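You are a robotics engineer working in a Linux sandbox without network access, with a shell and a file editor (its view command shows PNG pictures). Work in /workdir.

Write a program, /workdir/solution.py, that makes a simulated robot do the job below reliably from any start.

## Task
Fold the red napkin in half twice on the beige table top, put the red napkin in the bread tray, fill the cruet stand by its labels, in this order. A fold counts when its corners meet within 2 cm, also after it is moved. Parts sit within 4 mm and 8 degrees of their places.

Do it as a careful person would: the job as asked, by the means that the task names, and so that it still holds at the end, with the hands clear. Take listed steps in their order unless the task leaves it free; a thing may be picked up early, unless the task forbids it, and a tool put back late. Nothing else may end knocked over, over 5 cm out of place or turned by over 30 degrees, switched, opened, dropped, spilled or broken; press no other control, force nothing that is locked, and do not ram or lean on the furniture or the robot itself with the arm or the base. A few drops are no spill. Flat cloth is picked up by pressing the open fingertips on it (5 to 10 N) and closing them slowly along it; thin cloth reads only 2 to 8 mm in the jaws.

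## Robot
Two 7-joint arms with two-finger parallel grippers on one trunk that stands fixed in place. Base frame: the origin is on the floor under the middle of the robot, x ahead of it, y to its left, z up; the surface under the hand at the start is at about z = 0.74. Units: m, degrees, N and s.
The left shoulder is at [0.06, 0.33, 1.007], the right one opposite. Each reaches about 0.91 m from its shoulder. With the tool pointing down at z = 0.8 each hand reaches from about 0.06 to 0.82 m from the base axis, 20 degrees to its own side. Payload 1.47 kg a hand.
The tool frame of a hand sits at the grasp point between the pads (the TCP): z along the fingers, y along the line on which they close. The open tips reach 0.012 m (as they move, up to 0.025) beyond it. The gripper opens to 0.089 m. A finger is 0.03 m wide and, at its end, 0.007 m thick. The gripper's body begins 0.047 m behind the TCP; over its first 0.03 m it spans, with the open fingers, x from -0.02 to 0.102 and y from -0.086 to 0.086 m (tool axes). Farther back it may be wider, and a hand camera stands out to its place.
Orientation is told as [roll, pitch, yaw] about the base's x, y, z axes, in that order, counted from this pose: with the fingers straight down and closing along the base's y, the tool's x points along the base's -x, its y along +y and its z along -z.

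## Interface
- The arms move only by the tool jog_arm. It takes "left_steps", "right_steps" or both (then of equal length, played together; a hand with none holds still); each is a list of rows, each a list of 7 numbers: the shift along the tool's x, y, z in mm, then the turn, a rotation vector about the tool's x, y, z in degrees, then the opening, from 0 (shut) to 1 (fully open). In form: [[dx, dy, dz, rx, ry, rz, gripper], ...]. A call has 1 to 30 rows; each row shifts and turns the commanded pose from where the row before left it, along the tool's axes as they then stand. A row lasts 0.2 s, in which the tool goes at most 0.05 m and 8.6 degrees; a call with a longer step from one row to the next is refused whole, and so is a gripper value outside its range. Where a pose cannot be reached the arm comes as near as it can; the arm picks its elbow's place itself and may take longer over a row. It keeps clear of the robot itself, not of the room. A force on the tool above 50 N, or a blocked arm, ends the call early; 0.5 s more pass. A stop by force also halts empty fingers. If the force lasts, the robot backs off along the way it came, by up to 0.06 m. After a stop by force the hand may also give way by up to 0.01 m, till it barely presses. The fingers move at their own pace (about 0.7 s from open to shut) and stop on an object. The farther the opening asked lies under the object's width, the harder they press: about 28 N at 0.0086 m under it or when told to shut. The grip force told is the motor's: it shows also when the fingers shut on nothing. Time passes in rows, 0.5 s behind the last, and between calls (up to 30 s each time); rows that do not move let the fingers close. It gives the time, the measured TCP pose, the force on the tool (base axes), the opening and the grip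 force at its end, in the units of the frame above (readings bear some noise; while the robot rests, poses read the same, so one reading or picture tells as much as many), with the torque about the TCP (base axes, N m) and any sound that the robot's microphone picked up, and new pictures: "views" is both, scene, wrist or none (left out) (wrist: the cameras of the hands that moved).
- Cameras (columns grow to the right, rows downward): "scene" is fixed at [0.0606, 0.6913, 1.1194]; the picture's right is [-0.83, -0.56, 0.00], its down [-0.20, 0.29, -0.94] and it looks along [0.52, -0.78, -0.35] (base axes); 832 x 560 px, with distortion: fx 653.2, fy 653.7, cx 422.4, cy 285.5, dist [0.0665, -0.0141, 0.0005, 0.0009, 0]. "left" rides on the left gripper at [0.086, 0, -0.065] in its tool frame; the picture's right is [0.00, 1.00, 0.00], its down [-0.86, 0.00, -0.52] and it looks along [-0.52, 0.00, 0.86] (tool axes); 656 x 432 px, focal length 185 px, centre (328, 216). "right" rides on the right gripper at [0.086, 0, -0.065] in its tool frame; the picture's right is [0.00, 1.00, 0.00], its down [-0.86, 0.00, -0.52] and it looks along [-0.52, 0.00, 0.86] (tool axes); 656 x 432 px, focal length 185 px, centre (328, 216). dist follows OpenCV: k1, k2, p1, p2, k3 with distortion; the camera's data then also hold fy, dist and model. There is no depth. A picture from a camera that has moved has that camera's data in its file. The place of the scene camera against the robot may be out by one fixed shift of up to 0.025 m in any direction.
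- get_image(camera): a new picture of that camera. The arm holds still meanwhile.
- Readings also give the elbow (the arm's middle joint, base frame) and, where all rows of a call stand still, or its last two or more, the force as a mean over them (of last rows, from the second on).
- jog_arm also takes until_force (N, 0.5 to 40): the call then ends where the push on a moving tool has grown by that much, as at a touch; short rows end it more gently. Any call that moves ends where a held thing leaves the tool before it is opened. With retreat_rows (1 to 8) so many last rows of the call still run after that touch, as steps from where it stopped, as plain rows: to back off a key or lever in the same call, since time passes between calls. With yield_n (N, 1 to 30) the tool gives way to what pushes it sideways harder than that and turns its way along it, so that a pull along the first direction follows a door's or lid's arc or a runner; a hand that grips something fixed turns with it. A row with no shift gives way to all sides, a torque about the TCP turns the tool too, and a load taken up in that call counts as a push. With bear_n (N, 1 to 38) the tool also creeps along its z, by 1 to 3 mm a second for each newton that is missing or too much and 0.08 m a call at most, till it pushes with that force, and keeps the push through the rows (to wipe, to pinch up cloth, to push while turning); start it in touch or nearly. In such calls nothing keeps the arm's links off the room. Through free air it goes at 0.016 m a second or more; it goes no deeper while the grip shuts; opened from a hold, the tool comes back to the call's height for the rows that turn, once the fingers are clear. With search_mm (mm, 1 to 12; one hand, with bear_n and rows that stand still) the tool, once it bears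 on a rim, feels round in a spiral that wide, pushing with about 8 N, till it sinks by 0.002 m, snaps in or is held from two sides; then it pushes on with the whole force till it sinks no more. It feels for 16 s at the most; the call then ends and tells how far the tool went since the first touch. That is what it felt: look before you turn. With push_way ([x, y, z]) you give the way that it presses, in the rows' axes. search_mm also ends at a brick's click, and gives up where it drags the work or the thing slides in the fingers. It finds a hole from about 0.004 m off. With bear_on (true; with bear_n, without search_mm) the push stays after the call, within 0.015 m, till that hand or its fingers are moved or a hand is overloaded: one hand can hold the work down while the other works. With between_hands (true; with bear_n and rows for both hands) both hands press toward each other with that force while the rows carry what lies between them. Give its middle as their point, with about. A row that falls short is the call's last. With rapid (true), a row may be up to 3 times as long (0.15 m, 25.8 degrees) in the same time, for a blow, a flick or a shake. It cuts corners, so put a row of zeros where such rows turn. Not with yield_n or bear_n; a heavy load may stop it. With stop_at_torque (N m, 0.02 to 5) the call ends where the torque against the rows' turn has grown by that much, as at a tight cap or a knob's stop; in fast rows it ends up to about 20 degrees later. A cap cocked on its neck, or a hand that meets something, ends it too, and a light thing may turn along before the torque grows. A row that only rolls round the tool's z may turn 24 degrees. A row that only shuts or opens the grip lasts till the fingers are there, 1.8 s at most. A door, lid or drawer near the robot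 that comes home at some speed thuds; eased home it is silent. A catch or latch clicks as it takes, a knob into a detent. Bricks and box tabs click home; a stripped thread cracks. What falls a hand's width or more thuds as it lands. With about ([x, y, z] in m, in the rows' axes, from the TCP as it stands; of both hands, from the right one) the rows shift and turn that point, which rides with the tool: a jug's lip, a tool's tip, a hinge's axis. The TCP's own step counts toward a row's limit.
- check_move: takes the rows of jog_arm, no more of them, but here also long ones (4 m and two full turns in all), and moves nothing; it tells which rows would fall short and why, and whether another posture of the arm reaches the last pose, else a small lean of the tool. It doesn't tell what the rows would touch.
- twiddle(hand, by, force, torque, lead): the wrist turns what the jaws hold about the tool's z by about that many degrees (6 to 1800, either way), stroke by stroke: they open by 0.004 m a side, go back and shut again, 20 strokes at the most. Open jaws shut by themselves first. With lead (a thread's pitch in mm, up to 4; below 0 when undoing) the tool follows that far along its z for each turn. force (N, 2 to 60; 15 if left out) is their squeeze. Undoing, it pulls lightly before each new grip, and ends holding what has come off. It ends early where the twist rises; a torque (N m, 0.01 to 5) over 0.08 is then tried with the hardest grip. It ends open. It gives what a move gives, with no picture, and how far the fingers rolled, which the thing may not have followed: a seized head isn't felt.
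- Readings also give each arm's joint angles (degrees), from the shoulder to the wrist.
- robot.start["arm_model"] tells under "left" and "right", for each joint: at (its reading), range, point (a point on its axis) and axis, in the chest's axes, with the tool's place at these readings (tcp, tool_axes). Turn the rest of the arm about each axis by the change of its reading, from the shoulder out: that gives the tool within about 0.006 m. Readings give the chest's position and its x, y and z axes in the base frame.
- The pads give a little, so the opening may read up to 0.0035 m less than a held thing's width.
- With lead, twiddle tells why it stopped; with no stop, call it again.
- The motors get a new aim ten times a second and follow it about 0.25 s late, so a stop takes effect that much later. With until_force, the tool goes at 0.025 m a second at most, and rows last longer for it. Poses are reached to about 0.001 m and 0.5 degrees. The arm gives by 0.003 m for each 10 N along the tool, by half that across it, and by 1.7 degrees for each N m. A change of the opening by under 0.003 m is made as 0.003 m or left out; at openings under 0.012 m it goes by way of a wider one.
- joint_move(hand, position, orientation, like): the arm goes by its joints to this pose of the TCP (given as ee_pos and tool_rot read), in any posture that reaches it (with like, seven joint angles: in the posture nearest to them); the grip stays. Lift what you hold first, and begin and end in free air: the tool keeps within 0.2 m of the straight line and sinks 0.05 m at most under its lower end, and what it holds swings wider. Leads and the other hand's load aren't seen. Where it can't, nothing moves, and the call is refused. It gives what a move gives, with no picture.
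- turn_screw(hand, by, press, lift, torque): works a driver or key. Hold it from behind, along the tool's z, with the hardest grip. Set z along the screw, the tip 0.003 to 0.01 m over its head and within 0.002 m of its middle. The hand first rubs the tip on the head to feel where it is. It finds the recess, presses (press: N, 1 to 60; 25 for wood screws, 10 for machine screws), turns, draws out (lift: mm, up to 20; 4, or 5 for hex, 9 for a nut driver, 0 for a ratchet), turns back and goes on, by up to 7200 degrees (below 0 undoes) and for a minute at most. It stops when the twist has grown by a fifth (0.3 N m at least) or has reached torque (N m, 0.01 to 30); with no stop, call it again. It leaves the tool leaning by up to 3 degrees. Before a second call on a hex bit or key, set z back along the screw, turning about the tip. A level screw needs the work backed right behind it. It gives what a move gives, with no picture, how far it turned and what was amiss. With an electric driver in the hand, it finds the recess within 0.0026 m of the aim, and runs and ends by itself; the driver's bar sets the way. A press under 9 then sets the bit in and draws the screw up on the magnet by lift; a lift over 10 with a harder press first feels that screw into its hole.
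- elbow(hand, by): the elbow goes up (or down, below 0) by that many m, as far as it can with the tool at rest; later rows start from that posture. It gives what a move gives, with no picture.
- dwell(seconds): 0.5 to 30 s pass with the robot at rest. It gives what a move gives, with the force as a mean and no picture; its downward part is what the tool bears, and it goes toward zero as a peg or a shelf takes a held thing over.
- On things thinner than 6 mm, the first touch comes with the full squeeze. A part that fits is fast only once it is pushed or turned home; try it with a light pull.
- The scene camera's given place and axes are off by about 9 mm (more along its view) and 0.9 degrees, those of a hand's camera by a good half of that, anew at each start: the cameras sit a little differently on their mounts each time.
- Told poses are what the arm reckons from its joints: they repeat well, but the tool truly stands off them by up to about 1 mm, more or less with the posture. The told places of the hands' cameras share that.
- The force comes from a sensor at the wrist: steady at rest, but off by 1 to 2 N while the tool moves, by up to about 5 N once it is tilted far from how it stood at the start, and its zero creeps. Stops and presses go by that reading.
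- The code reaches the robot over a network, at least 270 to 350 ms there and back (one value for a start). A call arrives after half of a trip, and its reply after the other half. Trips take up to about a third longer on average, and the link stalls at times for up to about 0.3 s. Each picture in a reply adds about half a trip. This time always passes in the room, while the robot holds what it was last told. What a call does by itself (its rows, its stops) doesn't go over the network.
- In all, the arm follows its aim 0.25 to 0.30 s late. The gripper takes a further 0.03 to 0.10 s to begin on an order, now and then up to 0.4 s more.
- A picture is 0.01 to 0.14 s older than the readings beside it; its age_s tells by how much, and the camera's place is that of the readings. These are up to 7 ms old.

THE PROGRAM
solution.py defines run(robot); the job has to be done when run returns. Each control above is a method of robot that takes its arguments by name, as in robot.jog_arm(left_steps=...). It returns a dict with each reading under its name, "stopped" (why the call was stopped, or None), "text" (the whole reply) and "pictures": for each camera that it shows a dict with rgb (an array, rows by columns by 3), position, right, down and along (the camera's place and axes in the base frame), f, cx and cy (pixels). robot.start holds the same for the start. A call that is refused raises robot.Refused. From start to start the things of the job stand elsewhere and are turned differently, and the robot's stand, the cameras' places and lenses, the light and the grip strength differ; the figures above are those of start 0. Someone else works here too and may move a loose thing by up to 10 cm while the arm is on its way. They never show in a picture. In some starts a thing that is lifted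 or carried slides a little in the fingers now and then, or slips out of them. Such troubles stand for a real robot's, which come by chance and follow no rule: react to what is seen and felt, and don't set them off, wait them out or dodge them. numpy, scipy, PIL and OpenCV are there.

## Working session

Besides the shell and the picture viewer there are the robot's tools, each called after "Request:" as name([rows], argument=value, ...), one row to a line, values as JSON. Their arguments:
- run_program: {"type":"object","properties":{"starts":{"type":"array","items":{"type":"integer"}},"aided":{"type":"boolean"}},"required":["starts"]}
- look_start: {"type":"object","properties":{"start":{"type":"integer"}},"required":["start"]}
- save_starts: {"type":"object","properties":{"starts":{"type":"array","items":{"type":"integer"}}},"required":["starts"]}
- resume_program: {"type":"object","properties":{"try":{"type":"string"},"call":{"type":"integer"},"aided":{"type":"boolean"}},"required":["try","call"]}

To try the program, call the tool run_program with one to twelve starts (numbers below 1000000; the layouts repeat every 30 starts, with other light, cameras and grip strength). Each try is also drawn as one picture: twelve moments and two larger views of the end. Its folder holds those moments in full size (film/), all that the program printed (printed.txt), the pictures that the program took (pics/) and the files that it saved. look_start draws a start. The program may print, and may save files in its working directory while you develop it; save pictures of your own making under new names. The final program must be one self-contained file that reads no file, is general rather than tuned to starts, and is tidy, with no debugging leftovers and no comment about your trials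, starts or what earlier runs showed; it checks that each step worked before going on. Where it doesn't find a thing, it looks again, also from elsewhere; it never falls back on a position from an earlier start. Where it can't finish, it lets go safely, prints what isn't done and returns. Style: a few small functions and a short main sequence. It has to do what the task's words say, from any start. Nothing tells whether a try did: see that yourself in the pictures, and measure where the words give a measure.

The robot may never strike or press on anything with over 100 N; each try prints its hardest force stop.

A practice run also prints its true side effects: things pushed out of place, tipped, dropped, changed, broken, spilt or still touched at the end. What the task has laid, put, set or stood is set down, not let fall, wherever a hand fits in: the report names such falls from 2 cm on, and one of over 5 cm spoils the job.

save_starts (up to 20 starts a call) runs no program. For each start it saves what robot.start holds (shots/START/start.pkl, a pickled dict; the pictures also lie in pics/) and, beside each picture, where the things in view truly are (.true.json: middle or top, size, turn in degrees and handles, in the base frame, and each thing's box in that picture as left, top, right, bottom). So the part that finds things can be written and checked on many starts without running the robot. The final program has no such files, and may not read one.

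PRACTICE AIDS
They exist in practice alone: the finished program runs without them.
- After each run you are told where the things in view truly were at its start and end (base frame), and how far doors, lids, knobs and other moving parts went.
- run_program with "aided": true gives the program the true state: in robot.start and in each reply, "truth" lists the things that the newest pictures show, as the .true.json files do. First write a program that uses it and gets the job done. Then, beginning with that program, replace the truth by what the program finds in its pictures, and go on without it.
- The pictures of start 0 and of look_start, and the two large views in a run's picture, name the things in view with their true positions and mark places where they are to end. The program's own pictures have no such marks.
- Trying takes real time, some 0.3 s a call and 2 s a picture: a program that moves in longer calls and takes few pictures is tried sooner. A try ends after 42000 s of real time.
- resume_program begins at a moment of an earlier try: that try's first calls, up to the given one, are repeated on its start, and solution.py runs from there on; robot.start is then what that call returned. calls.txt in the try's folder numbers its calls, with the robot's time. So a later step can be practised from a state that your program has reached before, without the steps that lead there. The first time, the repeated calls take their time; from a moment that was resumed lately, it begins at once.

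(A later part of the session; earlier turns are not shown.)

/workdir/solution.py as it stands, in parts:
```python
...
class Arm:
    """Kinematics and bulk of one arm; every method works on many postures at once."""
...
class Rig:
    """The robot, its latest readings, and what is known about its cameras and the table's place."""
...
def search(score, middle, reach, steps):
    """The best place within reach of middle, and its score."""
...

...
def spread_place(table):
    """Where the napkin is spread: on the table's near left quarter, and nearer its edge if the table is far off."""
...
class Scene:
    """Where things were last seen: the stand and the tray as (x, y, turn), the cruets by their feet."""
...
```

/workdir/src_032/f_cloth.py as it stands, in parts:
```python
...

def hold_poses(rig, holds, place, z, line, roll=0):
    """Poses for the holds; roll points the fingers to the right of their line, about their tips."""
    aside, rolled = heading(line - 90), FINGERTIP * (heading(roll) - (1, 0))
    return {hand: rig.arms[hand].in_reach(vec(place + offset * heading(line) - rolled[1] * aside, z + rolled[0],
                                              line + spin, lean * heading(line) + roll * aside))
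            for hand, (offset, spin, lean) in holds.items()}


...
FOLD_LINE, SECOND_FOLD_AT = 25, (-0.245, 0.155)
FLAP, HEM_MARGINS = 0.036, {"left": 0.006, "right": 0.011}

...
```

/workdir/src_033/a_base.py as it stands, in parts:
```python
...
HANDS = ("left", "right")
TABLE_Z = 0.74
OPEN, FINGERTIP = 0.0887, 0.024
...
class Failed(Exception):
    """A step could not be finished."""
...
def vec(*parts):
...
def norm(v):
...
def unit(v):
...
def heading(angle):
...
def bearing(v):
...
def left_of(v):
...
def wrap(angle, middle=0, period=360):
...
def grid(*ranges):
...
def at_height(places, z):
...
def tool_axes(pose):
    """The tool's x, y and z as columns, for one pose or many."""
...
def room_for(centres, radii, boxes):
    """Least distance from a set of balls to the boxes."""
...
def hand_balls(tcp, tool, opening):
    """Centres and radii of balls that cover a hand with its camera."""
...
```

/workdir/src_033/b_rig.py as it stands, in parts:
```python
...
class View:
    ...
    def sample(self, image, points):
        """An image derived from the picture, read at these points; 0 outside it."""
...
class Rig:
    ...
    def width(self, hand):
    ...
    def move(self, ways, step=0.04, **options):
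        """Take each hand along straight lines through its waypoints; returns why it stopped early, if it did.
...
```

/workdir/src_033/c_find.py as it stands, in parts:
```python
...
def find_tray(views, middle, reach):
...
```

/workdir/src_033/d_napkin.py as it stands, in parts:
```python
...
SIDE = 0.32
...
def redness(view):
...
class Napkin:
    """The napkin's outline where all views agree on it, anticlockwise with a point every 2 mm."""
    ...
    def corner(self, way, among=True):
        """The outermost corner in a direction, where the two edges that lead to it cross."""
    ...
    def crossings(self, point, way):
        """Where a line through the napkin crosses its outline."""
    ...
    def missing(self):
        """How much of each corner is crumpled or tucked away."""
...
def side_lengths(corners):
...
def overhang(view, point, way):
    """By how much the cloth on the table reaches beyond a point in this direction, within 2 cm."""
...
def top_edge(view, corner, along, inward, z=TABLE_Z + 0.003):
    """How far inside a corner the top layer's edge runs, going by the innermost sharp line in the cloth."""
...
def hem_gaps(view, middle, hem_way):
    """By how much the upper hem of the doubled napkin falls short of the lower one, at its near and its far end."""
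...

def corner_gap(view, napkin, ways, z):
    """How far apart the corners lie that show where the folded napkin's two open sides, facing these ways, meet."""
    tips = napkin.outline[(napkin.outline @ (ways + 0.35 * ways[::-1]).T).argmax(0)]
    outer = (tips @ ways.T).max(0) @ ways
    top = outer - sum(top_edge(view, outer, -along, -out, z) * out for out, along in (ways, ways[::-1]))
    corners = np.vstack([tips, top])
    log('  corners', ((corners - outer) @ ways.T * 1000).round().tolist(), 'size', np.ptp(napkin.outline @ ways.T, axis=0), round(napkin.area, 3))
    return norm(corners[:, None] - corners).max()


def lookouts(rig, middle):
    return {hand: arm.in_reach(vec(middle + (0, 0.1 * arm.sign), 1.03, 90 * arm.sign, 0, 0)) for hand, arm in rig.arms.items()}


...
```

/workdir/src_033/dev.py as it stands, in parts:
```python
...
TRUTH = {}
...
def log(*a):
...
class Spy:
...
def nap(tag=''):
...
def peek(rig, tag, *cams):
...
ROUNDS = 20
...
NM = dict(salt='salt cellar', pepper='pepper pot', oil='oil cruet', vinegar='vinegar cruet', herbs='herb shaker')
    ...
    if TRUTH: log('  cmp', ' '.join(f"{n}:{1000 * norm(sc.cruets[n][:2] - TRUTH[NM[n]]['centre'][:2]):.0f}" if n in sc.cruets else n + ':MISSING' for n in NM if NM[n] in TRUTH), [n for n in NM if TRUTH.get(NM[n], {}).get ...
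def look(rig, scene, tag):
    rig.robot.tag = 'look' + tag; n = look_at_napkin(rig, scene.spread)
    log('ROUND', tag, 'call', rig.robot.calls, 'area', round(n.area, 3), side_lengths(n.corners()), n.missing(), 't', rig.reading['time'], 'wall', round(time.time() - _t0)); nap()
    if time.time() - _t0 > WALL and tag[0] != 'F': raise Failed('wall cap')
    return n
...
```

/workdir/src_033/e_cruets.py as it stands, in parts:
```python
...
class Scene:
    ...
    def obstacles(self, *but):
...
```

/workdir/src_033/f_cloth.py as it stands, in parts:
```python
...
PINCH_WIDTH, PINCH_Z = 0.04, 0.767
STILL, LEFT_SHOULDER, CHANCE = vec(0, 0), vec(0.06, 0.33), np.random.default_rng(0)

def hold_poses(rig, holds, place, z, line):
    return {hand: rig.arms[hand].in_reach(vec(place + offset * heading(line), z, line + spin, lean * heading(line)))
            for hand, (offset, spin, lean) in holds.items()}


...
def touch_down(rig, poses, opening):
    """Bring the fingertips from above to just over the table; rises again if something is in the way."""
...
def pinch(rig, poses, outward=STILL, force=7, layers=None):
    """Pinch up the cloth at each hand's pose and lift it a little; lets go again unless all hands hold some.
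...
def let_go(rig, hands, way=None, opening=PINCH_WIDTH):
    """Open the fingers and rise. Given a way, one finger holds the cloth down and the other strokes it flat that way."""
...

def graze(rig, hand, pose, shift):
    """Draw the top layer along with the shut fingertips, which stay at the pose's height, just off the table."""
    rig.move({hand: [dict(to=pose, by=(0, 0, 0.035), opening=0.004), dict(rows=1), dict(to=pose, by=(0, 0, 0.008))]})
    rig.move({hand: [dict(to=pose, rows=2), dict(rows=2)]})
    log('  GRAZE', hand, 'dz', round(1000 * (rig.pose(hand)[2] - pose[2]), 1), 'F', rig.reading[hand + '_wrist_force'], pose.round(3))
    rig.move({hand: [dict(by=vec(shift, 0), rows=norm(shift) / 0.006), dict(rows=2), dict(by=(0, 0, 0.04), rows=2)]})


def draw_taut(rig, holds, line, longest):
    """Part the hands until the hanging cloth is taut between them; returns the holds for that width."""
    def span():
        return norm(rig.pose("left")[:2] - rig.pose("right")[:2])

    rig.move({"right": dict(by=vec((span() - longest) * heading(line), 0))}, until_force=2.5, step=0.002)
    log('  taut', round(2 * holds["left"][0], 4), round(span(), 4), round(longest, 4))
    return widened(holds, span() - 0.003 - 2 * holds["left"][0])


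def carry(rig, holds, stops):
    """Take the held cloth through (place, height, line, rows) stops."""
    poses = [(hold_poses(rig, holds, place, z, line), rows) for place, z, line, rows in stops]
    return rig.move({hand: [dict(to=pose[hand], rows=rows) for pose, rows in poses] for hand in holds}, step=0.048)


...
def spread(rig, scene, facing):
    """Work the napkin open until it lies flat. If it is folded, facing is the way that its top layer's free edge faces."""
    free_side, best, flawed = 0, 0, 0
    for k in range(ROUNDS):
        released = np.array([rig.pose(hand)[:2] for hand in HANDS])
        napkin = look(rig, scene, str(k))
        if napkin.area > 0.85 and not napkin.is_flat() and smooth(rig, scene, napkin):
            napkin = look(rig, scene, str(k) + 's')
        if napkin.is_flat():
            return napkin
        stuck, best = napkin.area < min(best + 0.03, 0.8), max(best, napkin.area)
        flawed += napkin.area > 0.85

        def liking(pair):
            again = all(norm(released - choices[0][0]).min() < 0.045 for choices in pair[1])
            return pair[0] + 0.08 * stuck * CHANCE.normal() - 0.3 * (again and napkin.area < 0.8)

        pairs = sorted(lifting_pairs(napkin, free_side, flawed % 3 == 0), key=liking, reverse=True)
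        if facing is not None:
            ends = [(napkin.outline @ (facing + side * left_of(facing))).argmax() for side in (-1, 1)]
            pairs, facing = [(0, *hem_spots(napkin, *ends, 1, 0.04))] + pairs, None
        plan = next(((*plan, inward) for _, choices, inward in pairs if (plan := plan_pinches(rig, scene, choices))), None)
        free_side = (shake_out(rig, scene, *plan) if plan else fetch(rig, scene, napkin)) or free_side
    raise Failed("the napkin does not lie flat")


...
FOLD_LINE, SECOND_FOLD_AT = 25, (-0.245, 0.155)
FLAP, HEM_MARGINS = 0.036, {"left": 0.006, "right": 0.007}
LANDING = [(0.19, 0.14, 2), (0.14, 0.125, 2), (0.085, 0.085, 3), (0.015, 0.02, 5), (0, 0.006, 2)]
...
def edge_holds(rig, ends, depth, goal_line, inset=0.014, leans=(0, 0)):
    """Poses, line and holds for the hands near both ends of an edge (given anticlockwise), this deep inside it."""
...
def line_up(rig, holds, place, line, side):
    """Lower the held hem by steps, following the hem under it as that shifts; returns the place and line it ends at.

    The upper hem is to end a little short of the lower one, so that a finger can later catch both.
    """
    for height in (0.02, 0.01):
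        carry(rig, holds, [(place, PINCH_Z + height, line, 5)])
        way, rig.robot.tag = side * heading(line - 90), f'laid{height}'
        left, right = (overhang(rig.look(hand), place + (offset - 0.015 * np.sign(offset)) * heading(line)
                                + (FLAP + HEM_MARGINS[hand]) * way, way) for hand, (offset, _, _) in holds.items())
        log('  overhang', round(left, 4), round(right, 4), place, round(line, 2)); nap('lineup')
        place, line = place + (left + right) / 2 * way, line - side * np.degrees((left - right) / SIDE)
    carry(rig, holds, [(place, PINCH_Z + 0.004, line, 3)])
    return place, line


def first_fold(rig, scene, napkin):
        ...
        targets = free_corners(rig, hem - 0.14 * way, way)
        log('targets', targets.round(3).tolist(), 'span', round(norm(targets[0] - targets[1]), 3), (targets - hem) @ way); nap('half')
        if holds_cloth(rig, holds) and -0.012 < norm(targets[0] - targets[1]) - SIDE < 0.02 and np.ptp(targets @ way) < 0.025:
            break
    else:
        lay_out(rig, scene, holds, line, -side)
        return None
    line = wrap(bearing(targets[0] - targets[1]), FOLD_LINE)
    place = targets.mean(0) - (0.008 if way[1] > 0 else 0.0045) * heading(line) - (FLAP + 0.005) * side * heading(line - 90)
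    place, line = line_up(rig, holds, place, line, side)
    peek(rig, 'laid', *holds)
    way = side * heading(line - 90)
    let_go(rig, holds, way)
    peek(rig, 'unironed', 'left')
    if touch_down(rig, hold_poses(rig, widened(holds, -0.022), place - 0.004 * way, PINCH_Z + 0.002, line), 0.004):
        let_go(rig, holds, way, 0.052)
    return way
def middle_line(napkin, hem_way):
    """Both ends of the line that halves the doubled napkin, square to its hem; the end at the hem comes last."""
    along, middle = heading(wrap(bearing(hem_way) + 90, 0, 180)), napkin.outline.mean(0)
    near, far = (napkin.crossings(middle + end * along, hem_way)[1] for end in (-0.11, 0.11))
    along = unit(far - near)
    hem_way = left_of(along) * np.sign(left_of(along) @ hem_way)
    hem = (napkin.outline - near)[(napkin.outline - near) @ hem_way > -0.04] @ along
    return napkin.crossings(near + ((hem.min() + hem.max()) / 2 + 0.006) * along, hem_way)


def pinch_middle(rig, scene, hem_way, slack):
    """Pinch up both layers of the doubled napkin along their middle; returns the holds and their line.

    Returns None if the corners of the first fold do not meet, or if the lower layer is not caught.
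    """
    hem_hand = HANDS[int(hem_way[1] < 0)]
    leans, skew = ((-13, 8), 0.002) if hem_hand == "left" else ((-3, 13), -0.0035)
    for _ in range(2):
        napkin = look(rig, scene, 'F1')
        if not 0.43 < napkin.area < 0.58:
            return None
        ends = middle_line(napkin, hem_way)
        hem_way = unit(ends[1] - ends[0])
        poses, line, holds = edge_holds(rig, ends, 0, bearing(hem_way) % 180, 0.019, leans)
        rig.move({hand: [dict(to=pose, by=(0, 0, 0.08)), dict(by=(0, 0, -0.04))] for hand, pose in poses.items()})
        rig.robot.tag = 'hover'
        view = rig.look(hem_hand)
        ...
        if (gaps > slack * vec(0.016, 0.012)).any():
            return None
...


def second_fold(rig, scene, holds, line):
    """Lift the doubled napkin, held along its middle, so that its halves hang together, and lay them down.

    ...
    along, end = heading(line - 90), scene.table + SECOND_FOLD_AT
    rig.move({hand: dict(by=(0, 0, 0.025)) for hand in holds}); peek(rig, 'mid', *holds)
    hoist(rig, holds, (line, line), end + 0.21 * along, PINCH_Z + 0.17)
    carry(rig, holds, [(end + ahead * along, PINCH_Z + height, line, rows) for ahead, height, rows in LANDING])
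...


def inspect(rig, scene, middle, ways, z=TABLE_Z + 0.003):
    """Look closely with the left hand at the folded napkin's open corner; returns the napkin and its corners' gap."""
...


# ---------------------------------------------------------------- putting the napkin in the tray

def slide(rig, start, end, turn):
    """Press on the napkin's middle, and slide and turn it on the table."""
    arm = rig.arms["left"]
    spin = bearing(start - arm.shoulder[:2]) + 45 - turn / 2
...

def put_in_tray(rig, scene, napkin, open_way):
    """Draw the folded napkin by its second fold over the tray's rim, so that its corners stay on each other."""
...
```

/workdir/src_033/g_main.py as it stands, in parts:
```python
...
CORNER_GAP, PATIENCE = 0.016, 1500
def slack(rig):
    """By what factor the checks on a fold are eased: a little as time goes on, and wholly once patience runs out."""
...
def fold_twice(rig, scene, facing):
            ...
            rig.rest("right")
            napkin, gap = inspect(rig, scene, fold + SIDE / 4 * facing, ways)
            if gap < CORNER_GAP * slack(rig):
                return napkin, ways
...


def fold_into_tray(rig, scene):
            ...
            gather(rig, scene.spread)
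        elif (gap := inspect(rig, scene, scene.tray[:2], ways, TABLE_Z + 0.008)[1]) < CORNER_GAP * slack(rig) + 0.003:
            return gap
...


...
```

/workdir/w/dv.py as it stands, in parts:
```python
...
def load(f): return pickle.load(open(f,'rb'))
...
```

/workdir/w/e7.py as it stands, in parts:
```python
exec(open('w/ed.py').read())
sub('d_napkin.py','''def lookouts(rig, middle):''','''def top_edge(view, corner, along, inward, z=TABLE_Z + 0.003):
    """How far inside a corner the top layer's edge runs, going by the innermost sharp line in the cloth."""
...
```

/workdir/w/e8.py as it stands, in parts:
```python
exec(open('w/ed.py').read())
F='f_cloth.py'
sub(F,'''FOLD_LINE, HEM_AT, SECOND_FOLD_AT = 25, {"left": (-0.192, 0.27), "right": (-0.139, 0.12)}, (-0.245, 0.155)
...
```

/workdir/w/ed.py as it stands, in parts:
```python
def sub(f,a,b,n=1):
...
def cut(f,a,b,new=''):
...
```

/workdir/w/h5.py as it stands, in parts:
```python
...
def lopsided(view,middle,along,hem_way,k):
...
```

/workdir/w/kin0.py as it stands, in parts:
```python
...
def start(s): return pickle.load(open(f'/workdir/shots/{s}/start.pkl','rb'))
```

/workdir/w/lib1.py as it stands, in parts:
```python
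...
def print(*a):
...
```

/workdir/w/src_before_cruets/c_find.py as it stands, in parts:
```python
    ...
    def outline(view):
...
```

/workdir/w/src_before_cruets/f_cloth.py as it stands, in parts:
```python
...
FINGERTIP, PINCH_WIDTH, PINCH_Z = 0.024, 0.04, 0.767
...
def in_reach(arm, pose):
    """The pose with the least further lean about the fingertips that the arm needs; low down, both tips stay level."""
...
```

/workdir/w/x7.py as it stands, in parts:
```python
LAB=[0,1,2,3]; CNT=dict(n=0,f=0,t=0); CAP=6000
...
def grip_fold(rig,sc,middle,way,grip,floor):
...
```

```bash
cd /workdir; ls runs | cut -c1-3 | uniq -c | tr '\n' ' '; echo; ls runs | grep -v '_start[0-9]*$' | head; ls w | tr '\n' ' '; ls runs/033_start723 | head -20; head -5 runs/033_start723/calls.txt; grep -n "ST \|^#.*laid\|tray" runs/033_start723/log.txt | cut -c1-150 | head -20
```

```text
      1 003       6 004       1 005      10 006      12 007       4 008       6 009       1 010       1 011       6 012       1 013       1 014       2 015       1 016       1 017       6 018       1 019       1 020       1 021       1 022       1 023       1 024       6 025       6 026      12 027      12 028      12 029      12 030      12 031      12 032      12 033 
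a.jpg a.png b.jpg c1.py c2.py c3.py c4.py cal.py cl.py close.pkl close2.pkl dv.py e1.py e2.py e3.py e4.py e5.py e6.py e7.py e8.py ed.py edges.pkl f1.py f2.py f3.py f4.py f_cloth_026.py f_cloth_027.py f_cloth_drape.py f_cloth_mid.py f_cloth_old.py g1.py g2.py g3.py g4.py g5.py g6.py g7.py g8.py g9.py h1.py h2.py h3.py h4.py h5.py h6.py h7.py h8.py k1.py k2.py k3.py k4.py k5.py kin0.py lay.py lg.sh lib0.py lib1.py map.py mc.py n1.py n2.py n3.py n4.py n5.py n6.py n7.log n7.py n8.py n9.py outlines.pkl q1.py q2.py q3.py q4.py q5.py q6.py r1.py r2.py r3.py r4.py r5.py rounds.pkl s1.py s2.py sc0.jpg sc15.jpg sheet.py show.sh src_before_030 src_before_cruets state_105.pkl state_109.pkl state_128.pkl state_135.pkl state_139.pkl state_15.pkl state_158.pkl state_165.pkl state_169.pkl state_19.pkl state_195.pkl state_2.pkl state_248.pkl state_255.pkl state_259.pkl state_278.pkl state_285.pkl state_289.pkl state_308.pkl state_315.pkl state_319.pkl state_338.pkl state_345.pkl state_349.pkl state_368.pkl state_375.pkl state_379.pkl state_38.pkl state_398.pkl state_405.pkl state_409.pkl state_428.pkl state_435.pkl state_439.pkl state_45.pkl state_458.pkl state_465.pkl state_469.pkl state_49.pkl state_68.pkl state_75.pkl state_79.pkl state_8.pkl state_98.pkl sum.py t1.py t2.py v1.py v10.py v11.py v12.py v13.py v14.py v15.py v16.py v2.py v3.py v4.py v5.py v6.py v7.py v8.py v9.py view.py x1.py x2.py x3.py x4.py x5.py x6.py x7.py x8.py calls.txt
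film
film.png
log.txt
pics
printed.txt
shot_002_left_cal.pkl
shot_003_left_cal.pkl
shot_006_right_cal.pkl
shot_009_left_survey6.pkl
shot_010_right_survey6.pkl
shot_012_left_survey6.pkl
shot_013_right_survey6.pkl
shot_015_left_survey6.pkl
shot_016_right_survey6.pkl
shot_020_left_herbs-low.pkl
shot_028_left_herbs-done.pkl
shot_032_right_salt-low.pkl
shot_040_right_salt-done.pkl
shot_044_left_look0.pkl
1 6.1 s joint_move
2 6.4 s get_image
3 7.4 s get_image
4 11.0 s joint_move
5 13.0 s joint_move
37:#53 t122.9 wall816 laid left [  0.376   0.276   0.77  -90.1     0.1    -0.   ] q [ 17.  -3.  -7. 160.  -1.  23. -80.] F [0.3, 0.0, -0.1] w 0.002
38:#53 t122.9 wall816 laid right [  0.377  -0.026   0.769 -89.501   0.298   0.203] q [ 46.  15.  -2. 136.   1.  29. 133.] F [0.4, 0.3, 1.2] w 0.0017
47:#64 t150.5 wall1080 laid left [ 0.609  0.275  0.768 90.     0.     0.   ] q [  5.  31.   1. 109.  -1.  40.  96.] F [0.0, -0.5, 0.0] w 0.0023
48:#64 t150.5 wall1080 laid right [  0.609  -0.02    0.769 -89.9    -0.1    -0.   ] q [ 30.  45.  -0.  85.   0.  50. 119.] F [0.1, 0.5, 0.4] w 0.002
65:#87 t192.9 wall1595 laid left [ 0.622  0.254  0.771 26.3   -0.045 -0.134] q [ 10.  34.  -2. 105.   2.  42.  33.] F [0.1, 0.1, 0.0] w 0.0023
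66:#87 t192.9 wall1595 laid right [ 0.355  0.121  0.771 26.6   -0.089 -0.045] q [ 42.  30.  16. 112. -13.  40.  39.] F [0.3, -0.3, -0.4] w 0.0023
71:ST hem0 337 [[690.0, 1.0, 743.0], [694.0, 6.0, 742.0], [366.0, 12.0, 747.0], [357.0, 4.0, 743.0]]
73:ST hem1 332 [[690.0, 1.0, 743.0], [694.0, 6.0, 742.0], [371.0, 14.0, 747.0], [361.0, 7.0, 744.0]] G 1.5 [9.0, 4.0] 3
74:ST hem0 332 [[690.0, 1.0, 743.0], [694.0, 6.0, 742.0], [371.0, 14.0, 747.0], [361.0, 7.0, 744.0]]
76:ST hem1 331 [[690.0, 1.0, 743.0], [694.0, 6.0, 742.0], [371.0, 15.0, 747.0], [363.0, 8.0, 745.0]] G 2.5 [9.0, 4.0] 3
94:ST F2 22 [[559.0, 16.0, 752.0], [577.0, 24.0, 742.0], [575.0, 14.0, 741.0], [568.0, 11.0, 741.0]]
96:ST nudged 20 [[568.0, 18.0, 748.0], [586.0, 26.0, 743.0], [584.0, 17.0, 741.0], [577.0, 12.0, 741.0]] G 3 [11.0, 2.0] F2
98:ST nudged 18 [[571.0, 18.0, 748.0], [586.0, 26.0, 743.0], [584.0, 17.0, 741.0], [577.0, 12.0, 741.0]] G 6 [10.0, 1.0] F2
100:ST nudged 16 [[577.0, 17.0, 747.0], [587.0, 25.0, 743.0], [584.0, 16.0, 741.0], [578.0, 12.0, 741.0]] P 2.5 [6.0, 0.0] F2
102:tray [ 0.463 -0.253 -4.95 ] [ 0.463 -0.263 -3.9  ] 0.6942079404445354
103:ST slid 16 [[86.0, -401.0, 748.0], [96.0, -392.0, 744.0], [94.0, -402.0, 741.0], [88.0, -406.0, 741.0]]
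107:ST gripped 15 [[75.0, -402.0, 748.0], [86.0, -393.0, 743.0], [86.0, -402.0, 741.0], [79.0, -407.0, 741.0]] ('along', 0.04, 0.006) 0.0017
111:ST over 34 [[-44.0, -422.0, 748.0], [-20.0, -399.0, 741.0], [-22.0, -407.0, 741.0], [-32.0, -408.0, 741.0]]
112:#160 t331.8 wall2896 laid left [  0.459  -0.328   0.781  86.34   -0.672 -15.088] q [ 57.  72.  -2.  38.  13.  58. 137.] F [0.3, 0.1, 0.0] w 0.0017
113:#160 t331.8 wall2896 laid right [  0.141  -0.284   1.302 -59.9     0.173   0.1  ] q [ 31. -45.  -0.  90.  -0. 135.  91.] F [0.2, -0.8, -0.3] w 0.0
```

```bash
cd /workdir; python3 w/g9.py layA,inspect,Tslid '03[0-2]*' | cut -c1-200 | head -60
```

```text
030/630 L F1 nT-nB[1 -5] fT-fB[-3 -5]
030/631 L F1 nT-nB[2 -13] fT-fB[-4 -0]
030/635 L F1 nT-nB[3 -13] fT-fB[-2 -13] | layA(62) [-26 23][-55 -26][-33 8]
030/639 L F1 nT-nB[-6 2] fT-fB[-2 5] | layA(29) [0 5][-3 5][-25 14]
030/647 L F1 nT-nB[-3 -6] fT-fB[1 -3]
031/661 L F1 nT-nB[5 -47] fT-fB[-6 -5]
031/664 L F1 nT-nB[0 -9] fT-fB[-0 -18]
031/666 L F1 nT-nB[-12 -38] fT-fB[3 -8]
031/668 L F1 nT-nB[4 -22] fT-fB[-1 -3]
031/669 L F1 nT-nB[3 -19] fT-fB[1 -4]
031/673 R F1 nT-nB[9 -13] fT-fB[-0 -9]
031/680 R F1 nT-nB[2 -10] fT-fB[-10 -21]
031/682 L F1 nT-nB[-1 -13] fT-fB[3 -3]
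031/683 R F1 nT-nB[6 -20] fT-fB[-6 -4]
031/687 L F1 nT-nB[-3 -14] fT-fB[8 -10]
032/690 L F1 nT-nB[3 -7] fT-fB[-16 -5] 
032/690 R F1 nT-nB[1 -10] fT-fB[-16 -26] | layA(22) [6 -18][8 -6][-5 -0] | inspect(30) [-1 -12][-13 -5][-26 3] | Tslid(26) [-10 -11][-18 -1][-22 8]
032/692 R F1 nT-nB[11 -11] fT-fB[-6 -2] | layA(183) [-51 144][-132 32][-64 172] 
032/692 R F1 nT-nB[16 -17] fT-fB[-1 -6] | layA(22) [-14 1][-15 -16][-22 2] | inspect(37) [10 6][-9 -5][-25 5] | Tslid(49) [-16 8][-19 -5][-45 18]
032/693 L F1 nT-nB[3 -10] fT-fB[-1 -7] 
032/693 L F1 nT-nB[0 -9] fT-fB[-7 -8] | layA(26) [-14 1][3 -13][-20 -0] | inspect(38) [-12 -1][-33 -19][-24 -6] | Tslid(29) [-26 8][-6 -13][-18 -0]
032/695 L F1 nT-nB[5 -13] fT-fB[2 -10] | layA(18) [-14 3][-2 -9][-16 -7] | inspect(26) [-14 6][-8 -10][-24 -7]
032/698 L F1 nT-nB[-3 -17] fT-fB[4 -9] | layA(41) [-3 -1][25 -19][12 -39] | inspect(40) [-4 1][9 -20][2 -38] | Tslid(39) [-5 4][6 -21][-4 -35]
032/701 R F1 nT-nB[25 -0] fT-fB[-5 -9] | layA(54) [-11 -26][-6 2][-23 21] | inspect(70) [-8 -18][-44 -1][-68 13]
032/703 R F1 nT-nB[15 -10] fT-fB[-3 -11] | layA(17) [-8 -14][5 -4][-9 2] | inspect(34) [-6 -9][-11 -5][-34 2] | Tslid(33) [-16 -6][-12 -2][-31 10]
032/705 L F1 nT-nB[4 -12] fT-fB[3 -22] 
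032/705 L F1 nT-nB[3 -15] fT-fB[-2 -1] | layA(18) [-0 -1][-5 6][-17 -0] | inspect(18) [6 -1][1 5][-12 -2]
032/706 R F1 nT-nB[3 -14] fT-fB[-4 3] | layA(18) [-6 3][0 1][-9 -9] | inspect(45) [7 14][-31 -7][-17 -12] | Tslid(37) [2 15][-33 4][-22 -5]
032/712 L F1 nT-nB[3 -15] fT-fB[4 -5] 
032/712 R F1 nT-nB[-11 -59] fT-fB[-8 -2]
032/713 L F1 nT-nB[-0 -12] fT-fB[5 -3] | layA(26) [-14 10][-4 -2][-24 10] | inspect(19) [7 11][-4 -0][-9 11]
```

```bash
cd /workdir; cat > /tmp/e1.py <<'EOF'
exec(open('w/ed.py').read())
F='f_cloth.py'
sub(F,'''def hold_poses(rig, holds, place, z, line):
    return {hand: rig.arms[hand].in_reach(vec(place + offset * heading(line), z, line + spin, lean * heading(line)))
            for hand, (offset, spin, lean) in holds.items()}
''','''def hold_poses(rig, holds, place, z, line, roll=0):
    """The hands' poses for these holds; with roll, the fingers lean towards the right of the line."""
    along, across = heading(line), heading(line - 90)
    return {hand: rig.arms[hand].in_reach(vec(place + offset * along, z, line + spin, lean * along + roll * across))
            for hand, (offset, spin, lean) in holds.items()}
''')
sub(F,'''def carry(rig, holds, stops):
    """Take the held cloth through (place, height, line, rows) stops."""
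    poses = [(hold_poses(rig, holds, place, z, line), rows) for place, z, line, rows in stops]
''','''def carry(rig, holds, stops, roll=0):
    """Take the held cloth through (place, height, line, rows) stops."""
    poses = [(hold_poses(rig, holds, place, z, line, roll), rows) for place, z, line, rows in stops]
''')
cut(F,'def graze(','def draw_taut(','''def astride(arm, edge, way, gap, rise):
    """The pose that has the outer fingertip at edge and the inner one this gap behind it, higher by rise."""
    slope, half = min(rise / (gap + 0.007), 0.2), gap / 2 + 0.007
    spin = wrap(bearing(way) + 90, bearing(edge[:2] - arm.shoulder[:2]) + 45, 180)
    z = edge[2] + half * slope + FINGERTIP - 1.3 * gap ** 2
    return arm.in_reach(vec(edge[:2] - half * way, z, spin, -np.degrees(slope) * way))


def close_astride(rig, poses, gaps, force):
    """Bear down with the left hand and close it through these poses and gaps."""
    rig.move({"left": [dict(to=poses[0], by=(0, 0, 0.045), opening=gaps[0]), dict(to=poses[0], by=(0, 0, 0.004), rows=2)]})
    steps = [dict(by=new[:3] - old[:3], lean=new[4:], opening=gap) for old, new, gap in zip(poses, poses[1:], gaps[1:])]
    rig.move({"left": [dict(rows=6), *steps, dict(rows=2)]}, bear_n=force)
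    log('  ASTRIDE dz', round(1000 * (rig.pose('left')[2] - poses[-1][2]), 1), rig.reading['left_wrist_force'], rig.width('left'))


''')
sub(F,'''FLAP, HEM_MARGINS = 0.036, {"left": 0.006, "right": 0.007}''','''FLAP, HEM_MARGINS = 0.036, {"left": 0.006, "right": 0.011}''')
sub(F,'''        carry(rig, holds, [(place, PINCH_Z + height, line, 5)])
''','''        carry(rig, holds, [(place, PINCH_Z + height, line, 5)], 18 * side)
''')
sub(F,'''    The upper hem is to end a little short of the lower one, so that a finger can later catch both.
''','''    The upper hem is to end a little short of the lower one, so that a finger can later catch both.
    The fingers lean outward on the way down, so that the flap beyond them is not tucked under.
''')
sub(F,"(0.008 if way[1] > 0 else 0.0045) * heading(line)","0.004 * heading(line)")
sub(F,"((hem.min() + hem.max()) / 2 + 0.006) * along","((hem.min() + hem.max()) / 2 + 0.001) * along")
cut(F,'def pinch_middle(','def second_fold(','''def lay_back(rig, poses, along):
    """Set down a napkin that was pinched up along its middle, and stroke it flat both ways."""
    rig.move({hand: dict(z=pose[2] + 0.004) for hand, pose in poses.items()})
    let_go(rig, poses, along, 0.075)
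    if touch_down(rig, poses, 0.004):
        let_go(rig, poses, -along, 0.075)


def pinch_middle(rig, scene, hem_way, slack):
    """Pinch up both layers of the doubled napkin along their middle; returns the holds and their line.

    Returns None if the corners of the first fold do not meet, or if no pinch halves both layers evenly.
    """
    hem_hand = HANDS[int(hem_way[1] < 0)]
    leans, aim = ((-13, 8), vec(-0.002, 0.002)) if hem_hand == "left" else ((-3, 13), vec(0.0025, -0.0025))
    for _ in range(3):
        napkin = look_at_napkin(rig, scene.spread)
        if not 0.43 < napkin.area < 0.58:
            return None
        ends = middle_line(napkin, hem_way)
        hem_way = unit(ends[1] - ends[0])
        poses, line, holds = edge_holds(rig, ends, 0, bearing(hem_way) % 180, 0.019, leans)
        rig.move({hand: [dict(to=pose, by=(0, 0, 0.08)), dict(by=(0, 0, -0.04))] for hand, pose in poses.items()})
        rig.robot.tag = 'hover'
        view, along = rig.look(hem_hand), heading(line - 90)
        log('HEMGAPS', hem_gaps(view, ends.mean(0), hem_way)); nap('hover')
        if hem_gaps(view, ends.mean(0), hem_way).max() > 0.018 * slack:
            return None
        ends[1] += np.clip(overhang(view, ends[1], hem_way), -0.008, 0.008) * hem_way
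        poses, line, holds = edge_holds(rig, ends + np.outer(aim, along), 0, line, 0.019, leans)
        log('MID', hem_hand, ends.round(4).tolist(), {h: p.round(4).tolist() for h, p in poses.items()})
        if pinch(rig, poses, STILL, 10, (hem_hand, 0.0021 / slack, 0.005)):
            rig.move({hand: dict(by=(0, 0, 0.025)) for hand in holds})
            middle = np.mean([pose[:2] for pose in poses.values()], 0)
            rig.robot.tag = 'mid'
            longer, wider = lopsided(rig.look(hem_hand), middle, along, hem_way) - (0.004, 0.002)
            log('LOPSIDED', round(1000 * longer), round(1000 * wider)); peek(rig, 'mid'); nap('mid')
            if np.hypot(longer, wider) < 0.017 * slack:
                return holds, line
            lay_back(rig, poses, along)
            aim -= 0.175 * vec(longer + wider, longer)
    return None


''')
sub(F,'''    rig.move({hand: dict(by=(0, 0, 0.025)) for hand in holds}); peek(rig, 'mid', *holds)
''','')
cut(F,'def inspect(','# ---------------------------------------------------------------- putting','''def inspect(rig, scene, middle, ways, floor):
    """Look closely with the left hand at the folded napkin; returns it and the corners that show at its open corner."""
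    for height in (0.82, 0.85, 0.89):
        pose = rig.arms["left"].in_reach(vec(middle + (0.015, 0.1) @ ways, height, bearing(ways[0]), 0, 0))
        if room_for(*hand_balls(pose[:3], tool_axes(pose), OPEN), scene.obstacles()) > 0.008:
            break
    rig.move({"left": [dict(to=pose, z=max(height, 0.86), opening=OPEN), dict(to=pose)]})
    rig.robot.tag = 'inspect'
    view = rig.look("left")
    napkin = Napkin([view], middle, floor + 0.003)
    return napkin, open_corner(view, napkin, ways, floor + 0.003)


def draw_top_out(rig, scene, corners, ways, floor, rise):
    """Pin the lower layers with one finger and draw the top one out to them with the other; tells whether there was room."""
    short = (corners @ ways.T).max(0) - ways @ corners[-1]
    way, other, short = ways[short.argmax()], ways[1 - short.argmax()], short.max()
    if not 0.013 < short < 0.05:
        return False
    edge, gaps = vec(corners[-1] + short * way - 0.02 * other, floor), np.linspace(short + 0.005, 0.014, int(short / 0.0045))
    poses = np.array([astride(rig.arms["left"], edge, way, gap, rise) for gap in gaps])
    if room_for(*hand_balls(poses[0, :3], tool_axes(poses[0]), gaps[0]), scene.obstacles("tray")) < 0.004:
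        return False
    if floor > TABLE_Z and np.abs(ways @ (edge[:2] - scene.tray[:2])).max() > 0.094:
        return False
    close_astride(rig, poses, gaps, 4)
    rig.move({"left": dict(by=(0, 0, 0.045), rows=2)})
    return True


def even_out(rig, scene, middle, ways, floor, limit):
    """Bring the folded napkin's corners together as far as may be; returns the napkin and how far apart they lie."""
    for rise in (0.004, 0.0025, 0.004, 0.0055, None):
        napkin, corners = inspect(rig, scene, middle, ways, floor)
        gap = norm(corners[:, None] - corners).max() if 0.2 < napkin.area < 0.34 else SIDE
        log('GAP', round(1000 * gap), ((corners - corners[-1]) @ ways.T * 1000).round().tolist(), round(napkin.area, 3), rise); state('seen', ways)
        if not (rise and limit < gap < 0.06 and draw_top_out(rig, scene, corners, ways, floor, rise)):
            break
    rig.move({"left": dict(z=0.9)})
    return napkin, gap


''')
cut(F,'def put_in_tray(','','''def grip_fold(rig, scene, way, rise):
    """Find the tray and the napkin before it anew, and sweep the second fold in against a finger that stands still."""
    rig.move({"left": dict(to=vec(scene.tray[:2] - 0.2 * way, 0.98, 0, 0, 0), opening=OPEN)})
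    rig.robot.tag = 'slid'
    views = [rig.look("left")]
    napkin = Napkin(views, scene.tray[:2] - 0.25 * way)
    tray, fit = find_tray(views, scene.tray, (0.02, 0.02, 9))
    log('tray', scene.tray, tray, fit, 'RISE', rise); state('slid')
    if fit > 0.4:
        scene.tray = tray
    ends = np.array([napkin.corner(way + side * left_of(way)) for side in (-1, 1)])
    out, gaps = -left_of(unit(ends[1] - ends[0])), np.linspace(FENCE, 0, 14)
    inner = napkin.crossings(ends.mean(0), out)[1] - (FENCE - 0.004) * out
    close_astride(rig, [astride(rig.arms["left"], vec(inner + (gap + 0.007) * out, TABLE_Z), out, gap, rise) for gap in gaps],
                  gaps, 10)
    rig.move({"left": dict(opening=0)})
    peek(rig, 'fenced', 'left'); state('fenced')


def put_in_tray(rig, scene, napkin, open_way):
    """Draw the folded napkin by its second fold over the tray's rim; tells whether it could be gripped."""
    way, corners = heading(scene.tray[2] - 90), napkin.corners()
    facing = max(left_of(unit(corners - np.roll(corners, -1, 0))), key=lambda out: -out @ open_way)
    slide(rig, corners.mean(0), scene.tray[:2] - 0.25 * way, wrap(bearing(way) - bearing(facing)))
    for rise, least in ((0.003, 0.004), (0.0015, 0.004), (0.0015, 0.0006)):
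        grip_fold(rig, scene, way, rise)
        if least < rig.width("left") < 0.02:
            break
        let_go(rig, ["left"], way, FENCE)
    else:
        return False
    middle, line, high = scene.tray[:2], scene.tray[2], PINCH_Z + 0.08
    carry(rig, ALONE, [(middle - 0.15 * way, high, line, 6), (middle - 0.07 * way, high, line, 6)])
    peek(rig, 'over', 'scene'); state('over')
    carry(rig, ALONE, [(middle, PINCH_Z + 0.04, line, 6), (middle + 0.04 * way, PINCH_Z + 0.02, line, 4),
                       (middle + 0.04 * way, PINCH_Z + 0.01, line, 2)])
    peek(rig, 'laid', 'left'); state('laid')
    let_go(rig, ALONE, way)
    return True
''')
sub(F,'''# ---------------------------------------------------------------- putting the napkin in the tray
''','''# ---------------------------------------------------------------- putting the napkin in the tray

FENCE, ALONE = 0.056, {"left": (0, 0, 0)}

''')
sub(F,"for k in range(ROUNDS):","for _ in range(20):")
sub(F,"look(rig, scene, str(k))","look_at_napkin(rig, scene.spread)")
sub(F,"look(rig, scene, str(k) + 's')","look_at_napkin(rig, scene.spread)")
D='d_napkin.py'
cut(D,'def corner_gap(','def lookouts(','''def lopsided(view, middle, along, hem_way):
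    """By how much the near half of a napkin held at its middle outreaches the far half, along the hem and across it."""
    offsets = grid(np.arange(-0.18, 0.18, 0.001), np.arange(0, 0.13, 0.001))
    points = at_height(middle + offsets @ [along, hem_way], TABLE_Z + 0.003)
    red = view.sample(cv2.erode(redness(view), np.ones((2, 2))), points) > 0.25
    near, far = offsets[np.where(red[:, None], offsets @ [[-0.5, 0.5], [1, 1]], -1).argmax(0)]
    return vec(-near[0] - far[0], near[1] - far[1])


def open_corner(view, napkin, ways, z):
    """The corners that show where the folded napkin's open sides, facing these ways, meet; the top layer's comes last."""
    tips = napkin.outline[(napkin.outline @ (ways + 0.35 * ways[::-1]).T).argmax(0)]
    outer = (tips @ ways.T).max(0) @ ways
    top = outer - sum(top_edge(view, outer, -along, -out, z) * out for out, along in (ways, ways[::-1]))
    return np.vstack([tips, top])


''')
G='g_main.py'
sub(G,'''            napkin, gap = inspect(rig, scene, fold + SIDE / 4 * facing, ways)
''','''            napkin, gap = even_out(rig, scene, fold + SIDE / 4 * facing, ways, TABLE_Z, CORNER_GAP)
''')
sub(G,"inspect(rig, scene, scene.tray[:2], ways, TABLE_Z + 0.008)[1]) < CORNER_GAP * slack(rig) + 0.003:","even_out(rig, scene, scene.tray[:2], ways, TABLE_Z + 0.004, CORNER_GAP)[1]) < CORNER_GAP * slack(rig):")
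EOF
python3 /tmp/e1.py; python3 - <<'EOF'
s=open('/workdir/src/dev.py').read()
i=s.index('def look(rig')
s=s[:i]+'''VAR = {}; WALL = 1e9; LAB = [0, 1, 2, 3]; WAYS = [np.eye(2)]; CNT = dict(r=0)
_look = look_at_napkin
def look_at_napkin(rig, middle):
    tag = str(CNT['r']); CNT['r'] += 1
    rig.robot.tag = 'look' + tag; n = _look(rig, middle)
    log('ROUND', tag, 'call', rig.robot.calls, 'area', round(n.area, 3), side_lengths(n.corners()), n.missing(), 't', rig.reading['time'], 'wall', round(time.time() - _t0)); nap()
    if time.time() - _t0 > WALL and not .46 < n.area < .54: raise Failed('wall cap')
    return n
_fc = free_corners
def free_corners(rig, place, way):
    r = _fc(rig, place, way)
    if 'red napkin' in TRUTH:
        c = np.array(TRUTH['red napkin']['own_corners']); o = np.argsort(c[:, 2]); T, B = (sorted(p, key=lambda i: c[i, 0]) for p in (o[2:], o[:2]))
        LAB[:] = [T[1], B[1], B[0], T[0]]; log('LAB', list(map(int, LAB)))
    return r
def state(tag, ways=None, *more):
    if 'red napkin' not in TRUTH: return
    if ways is not None: WAYS[0] = ways
    c = np.array(TRUTH['red napkin']['own_corners'])[LAB]
    log('ST', tag, round(1000 * norm(c[:, None] - c).max()), repr((c @ np.block([[WAYS[0].T, np.zeros((2, 1))], [0, 0, 1]]) * 1000).round().tolist()), *more)
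'''
open('/workdir/src/dev.py','w').write(s)
EOF
cd /workdir; cat w/r5.py | head -30; grep -n "NAP half\|ST slid" runs/033_start723/log.txt | cut -c1-200; sed -n 135,156p runs/033_start723/calls.txt; ls runs/033_start723 | grep -i "slid\|top\|hover\|look"
```

```text
exec(open('w/dv.py').read())
import ast
for pat in ('024*','025*','026*','027*','028*'):
  for run in runs(pat):
    L=open(run+'/log.txt').read().split('\n'); out=[]; kind=None; laid=[]; area=0; 
    for i,l in enumerate(L):
        if l.startswith('pair'):
            p=l.split(); kind='H' if p[1]=='True' else 'S' if p[1]=='S' else 'T'; laid=[]
            if kind=='H':
                a,b=[np.array(x.split(),float) for x in re.findall(r'\[([^\]]*)\]',l)]; turn=wrap(bearing(a[:2]-b[:2]),90)-90
        if ' laid ' in l and 'NAP' not in l: laid.append(np.array(re.findall(r'\[([^\]]*)\]',l)[0].split(),float))
        if l.startswith('ROUND') and l.split()[1].isdigit():
            m=re.search(r'(\[\[.*\]\])',L[i+1]); na=float(l.split()[5])
            if kind=='H' and len(laid)>=2 and m:
                c=np.array(ast.literal_eval(m.group(1)))[:,:2]; mid=(laid[0][:2]+laid[1][:2])/2
                s=np.sign(mid[0]-c[:,0].mean()); held=mid+(s*.038,0); span=laid[0][1]-laid[1][1]
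                o=np.argsort(-s*c[:,0]); H=c[o[:2]]; F=c[o[2:]]; H=H[np.argsort(-H[:,1])]; F=F[np.argsort(-F[:,1])]
                idl=np.array([held+(-s*.325,.163),held+(-s*.325,-.163)]); idh=np.array([held+(0,.163),held+(0,-.163)])
                out.append(f"{'COMB' if s>0 else 'plain'}({area:.2f},t{turn:.0f},s{span*100:.0f}) held{(1000*norm(H-idh)).round().astype(int)} free{(1000*norm(F-idl)).round().astype(int)}")
            area=na; kind=None
    print(run.split('/')[-1][:3],run[-3:],' | '.join(out))
60:  NAP half [[0.627, 0.298, 0.741], [0.331, 0.158, 0.751], [0.372, 0.038, 0.815], [0.677, 0.177, 0.813]] top 0.841 mm [142 149 328 335 352 372]
103:ST slid 16 [[86.0, -401.0, 748.0], [96.0, -392.0, 744.0], [94.0, -402.0, 741.0], [88.0, -406.0, 741.0]]
135 284.9 s jog_arm
136 285.2 s get_image
137 289.1 s jog_arm
138 291.8 s jog_arm
139 293.1 s jog_arm
140 297.2 s jog_arm
141 297.6 s get_image
142 299.9 s jog_arm
143 302.6 s jog_arm
144 303.9 s jog_arm
145 306.2 s jog_arm
146 306.5 s get_image
147 309.0 s jog_arm
148 313.1 s jog_arm
149 314.6 s jog_arm
150 315.0 s get_image
151 316.9 s jog_arm
152 317.3 s get_image
153 319.7 s jog_arm
154 323.3 s jog_arm
155 324.4 s jog_arm
156 324.7 s get_image
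shot_044_left_look0.pkl
shot_045_right_look0.pkl
shot_057_left_look1.pkl
shot_058_right_look1.pkl
shot_068_left_look2.pkl
shot_069_right_look2.pkl
shot_106_left_lookF1.pkl
shot_107_right_lookF1.pkl
shot_109_left_hover.pkl
shot_146_left_top.pkl
shot_150_left_top.pkl
shot_152_left_slid.pkl
shot_184_left_slid.pkl
shot_200_left_look0.pkl
shot_201_right_look0.pkl
shot_213_left_look1.pkl
shot_214_right_look1.pkl
shot_226_left_look2.pkl
shot_227_right_look2.pkl
shot_239_left_look3.pkl
shot_240_right_look3.pkl
shot_250_left_look4.pkl
shot_251_right_look4.pkl
```

```bash
cd /workdir; cat > w/y0.py <<'EOF'
import glob, ast, types
def resumed(robot, src):
    d = '/workdir/runs/' + src; txt = open(d + '/log.txt').read()
    shots = sorted(glob.glob(d + '/shot_*.pkl')); now = robot.start['time']; mounts = {}
    for f in shots:
        o = pickle.load(open(f, 'rb'))
        if o['last']['time'] > now + .01: break
        TRUTH.update(o['truth']); mounts[f.split('/')[-1].split('_')[2]] = o['shift']
    st = pickle.load(open('/workdir/shots/0/start.pkl', 'rb'))
    spy = Spy(robot); rig = Rig.__new__(Rig); spy.rig = rig; rig.robot = spy; rig.reading = robot.start
    if 'arm_model' in robot.start: st = robot.start
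    rig.arms = {h: Arm(st, h) for h in HANDS}; rig.mounts = mounts
    rig.opening = {h: 0 if robot.start[h + '_grip_force'] > 5 else robot.start[h + '_grip_width'] for h in HANDS}
    num = lambda s: np.array(s.split(), float)
    rig.table = num(re.findall(r'TABLE \[(.*?)\]', txt)[-1]); sc = Scene.__new__(Scene); sc.table = rig.table; sc.spread = spread_place(sc.table)
    m = re.search(r'SCENE \[(.*?)\] \S+ \[(.*?)\]', txt); sc.stand, sc.tray = num(m.group(1)), num(m.group(2)); sc.cloth = []
    sc.cruets = {n: vec(TRUTH[NM[n]]['centre'][:2], TABLE_Z) for n in NM if NM[n] in TRUTH}
    for l in txt.split('\n'):
        m = re.match(r'#\d+ t([\d.]+)', l)
        if m and float(m.group(1)) > now + .01: break
        if l.startswith('  NAP half'):
            c = np.array(ast.literal_eval(re.search(r'\[\[.*\]\]', l).group(0))); o = np.argsort(c[:, 2]); T, B = (sorted(p, key=lambda i: c[i, 0]) for p in (o[2:], o[:2])); LAB[:] = [T[1], B[1], B[0], T[0]]
    return rig, sc
def rel(tag):
    c = np.array(TRUTH['red napkin']['own_corners'])[LAB]; d = (c - c[1])[[0, 2, 3], :2] @ WAYS[0].T * 1000
    print(tag, round(1000 * norm(c[:, None] - c).max()), d.round().astype(int).tolist(), 'top', round(1000 * (TRUTH['red napkin']['top_z'] - .74)))
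_state = state
def state(tag, ways=None, *more): _state(tag, ways, *more); rel(tag)
EOF
cat > w/y1.py <<'EOF'
def run(robot):
    try:
        rig, sc = resumed(robot, '033_start723'); way = heading(sc.tray[2] - 90)
        ways = np.array([-way, left_of(-way)]); WAYS[0] = ways
        global slide
        slide = lambda *a: None
        class N: corners = lambda s: np.eye(4)[:, :2] + [[0, 0], [1, 0], [1, 1], [0, 3]]
        print(put_in_tray(rig, sc, N(), ways[0]), rig.width('left'))
        print(even_out(rig, sc, sc.tray[:2], ways, TABLE_Z + .004, .016)[1])
    except Exception: print(traceback.format_exc())
EOF
cat > mk.sh <<'EOF'
#!/bin/sh
cd /workdir; cat src/[a-h]_*.py src/dev.py $(for x in "$@"; do echo w/$x.py; done) > solution.py; python3 -c "import solution" && wc -l solution.py
EOF
./mk.sh y0 y1; ls shots | head -3
```

```text
1736 solution.py
0
1
10
```

Request:
resume_program(try="033_start723", call=150, aided=true)

```text
start 723: the program ran to its end; ended at 347 s after 15 calls; force stops 0; side effects: none; picture: runs/034_start723/film.png
truly, at the start (base frame, m): red napkin middle [0.467, 0.093, 0.761], its own corners [[0.35, 0.122, 0.741], [0.433, 0.074, 0.741], [0.56, 0.084, 0.741], [0.43, 0.146, 0.768]], 19% lying open; beige table top top [0.66, -0.05, 0.74], turned -90.0 degrees; set basket top [0.458, -0.262, 0.744], turned -94.0 degrees; salt cellar middle [0.56, -0.088, 0.771], turned -109.0 degrees; pepper pot middle [0.725, -0.352, 0.771], turned 103.0 degrees; oil cruet middle [0.668, -0.259, 0.787], turned 60.0 degrees; vinegar cruet middle [0.685, -0.187, 0.787], turned 110.0 degrees; herb shaker middle [0.609, 0.151, 0.771], turned -154.0 degrees; bread tray middle [0.458, -0.262, 0.757], turned -94.0 degrees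; cruet stand middle [0.712, -0.02, 0.752], turned -90.0 degrees; drinks fridge door middle [0.43, -0.737, 0.956], turned to 0.0 degrees (shut 0.0, open 112.0)
truly, at the end (base frame, m): red napkin middle [0.459, -0.269, 0.748], its own corners [[0.387, -0.178, 0.749], [0.394, -0.18, 0.747], [0.393, -0.177, 0.745], [0.394, -0.185, 0.753]], 25% lying open; beige table top top [0.66, -0.05, 0.74], turned -90.0 degrees; set basket top [0.458, -0.262, 0.744], turned -94.0 degrees; salt cellar middle [0.648, -0.342, 0.771], turned -105.0 degrees; pepper pot middle [0.725, -0.352, 0.771], turned 103.0 degrees; oil cruet middle [0.668, -0.259, 0.787], turned 60.0 degrees; vinegar cruet middle [0.685, -0.187, 0.787], turned 110.0 degrees; herb shaker middle [0.727, 0.176, 0.771], turned -149.0 degrees; bread tray middle [0.458, -0.262, 0.757], turned -94.0 degrees; cruet stand middle [0.712, -0.02, 0.752], turned -90.0 degrees
truly, parts that move: drinks fridge door turns from 0 (shut) to 112 (open) degrees: 0 at the start, 0 to 0 on the way, 0 at the end; dough mixer speed dial turns from 0 (shut) to 120 (open) degrees: 0 at the start, 0 to 0 on the way, 0 at the end; dough mixer guard turns from 0 (shut) to 80 (open) degrees: 0 at the start, 0 to 0 on the way, 0 at the end
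slid 16 [[-9, -9], [-2, -9], [-8, -14]] top 24
fenced 16 [[-9, -10], [-1, -10], [-8, -14]] top 31
over 14 [[-7, -10], [-1, -8], [-2, -14]] top 103
laid 13 [[-8, -9], [-1, -7], [1, -6]] top 52
True 0.04
seen 11 [[-6, -8], [-1, -7], [2, -6]] top 31
0.008490421790499964
```

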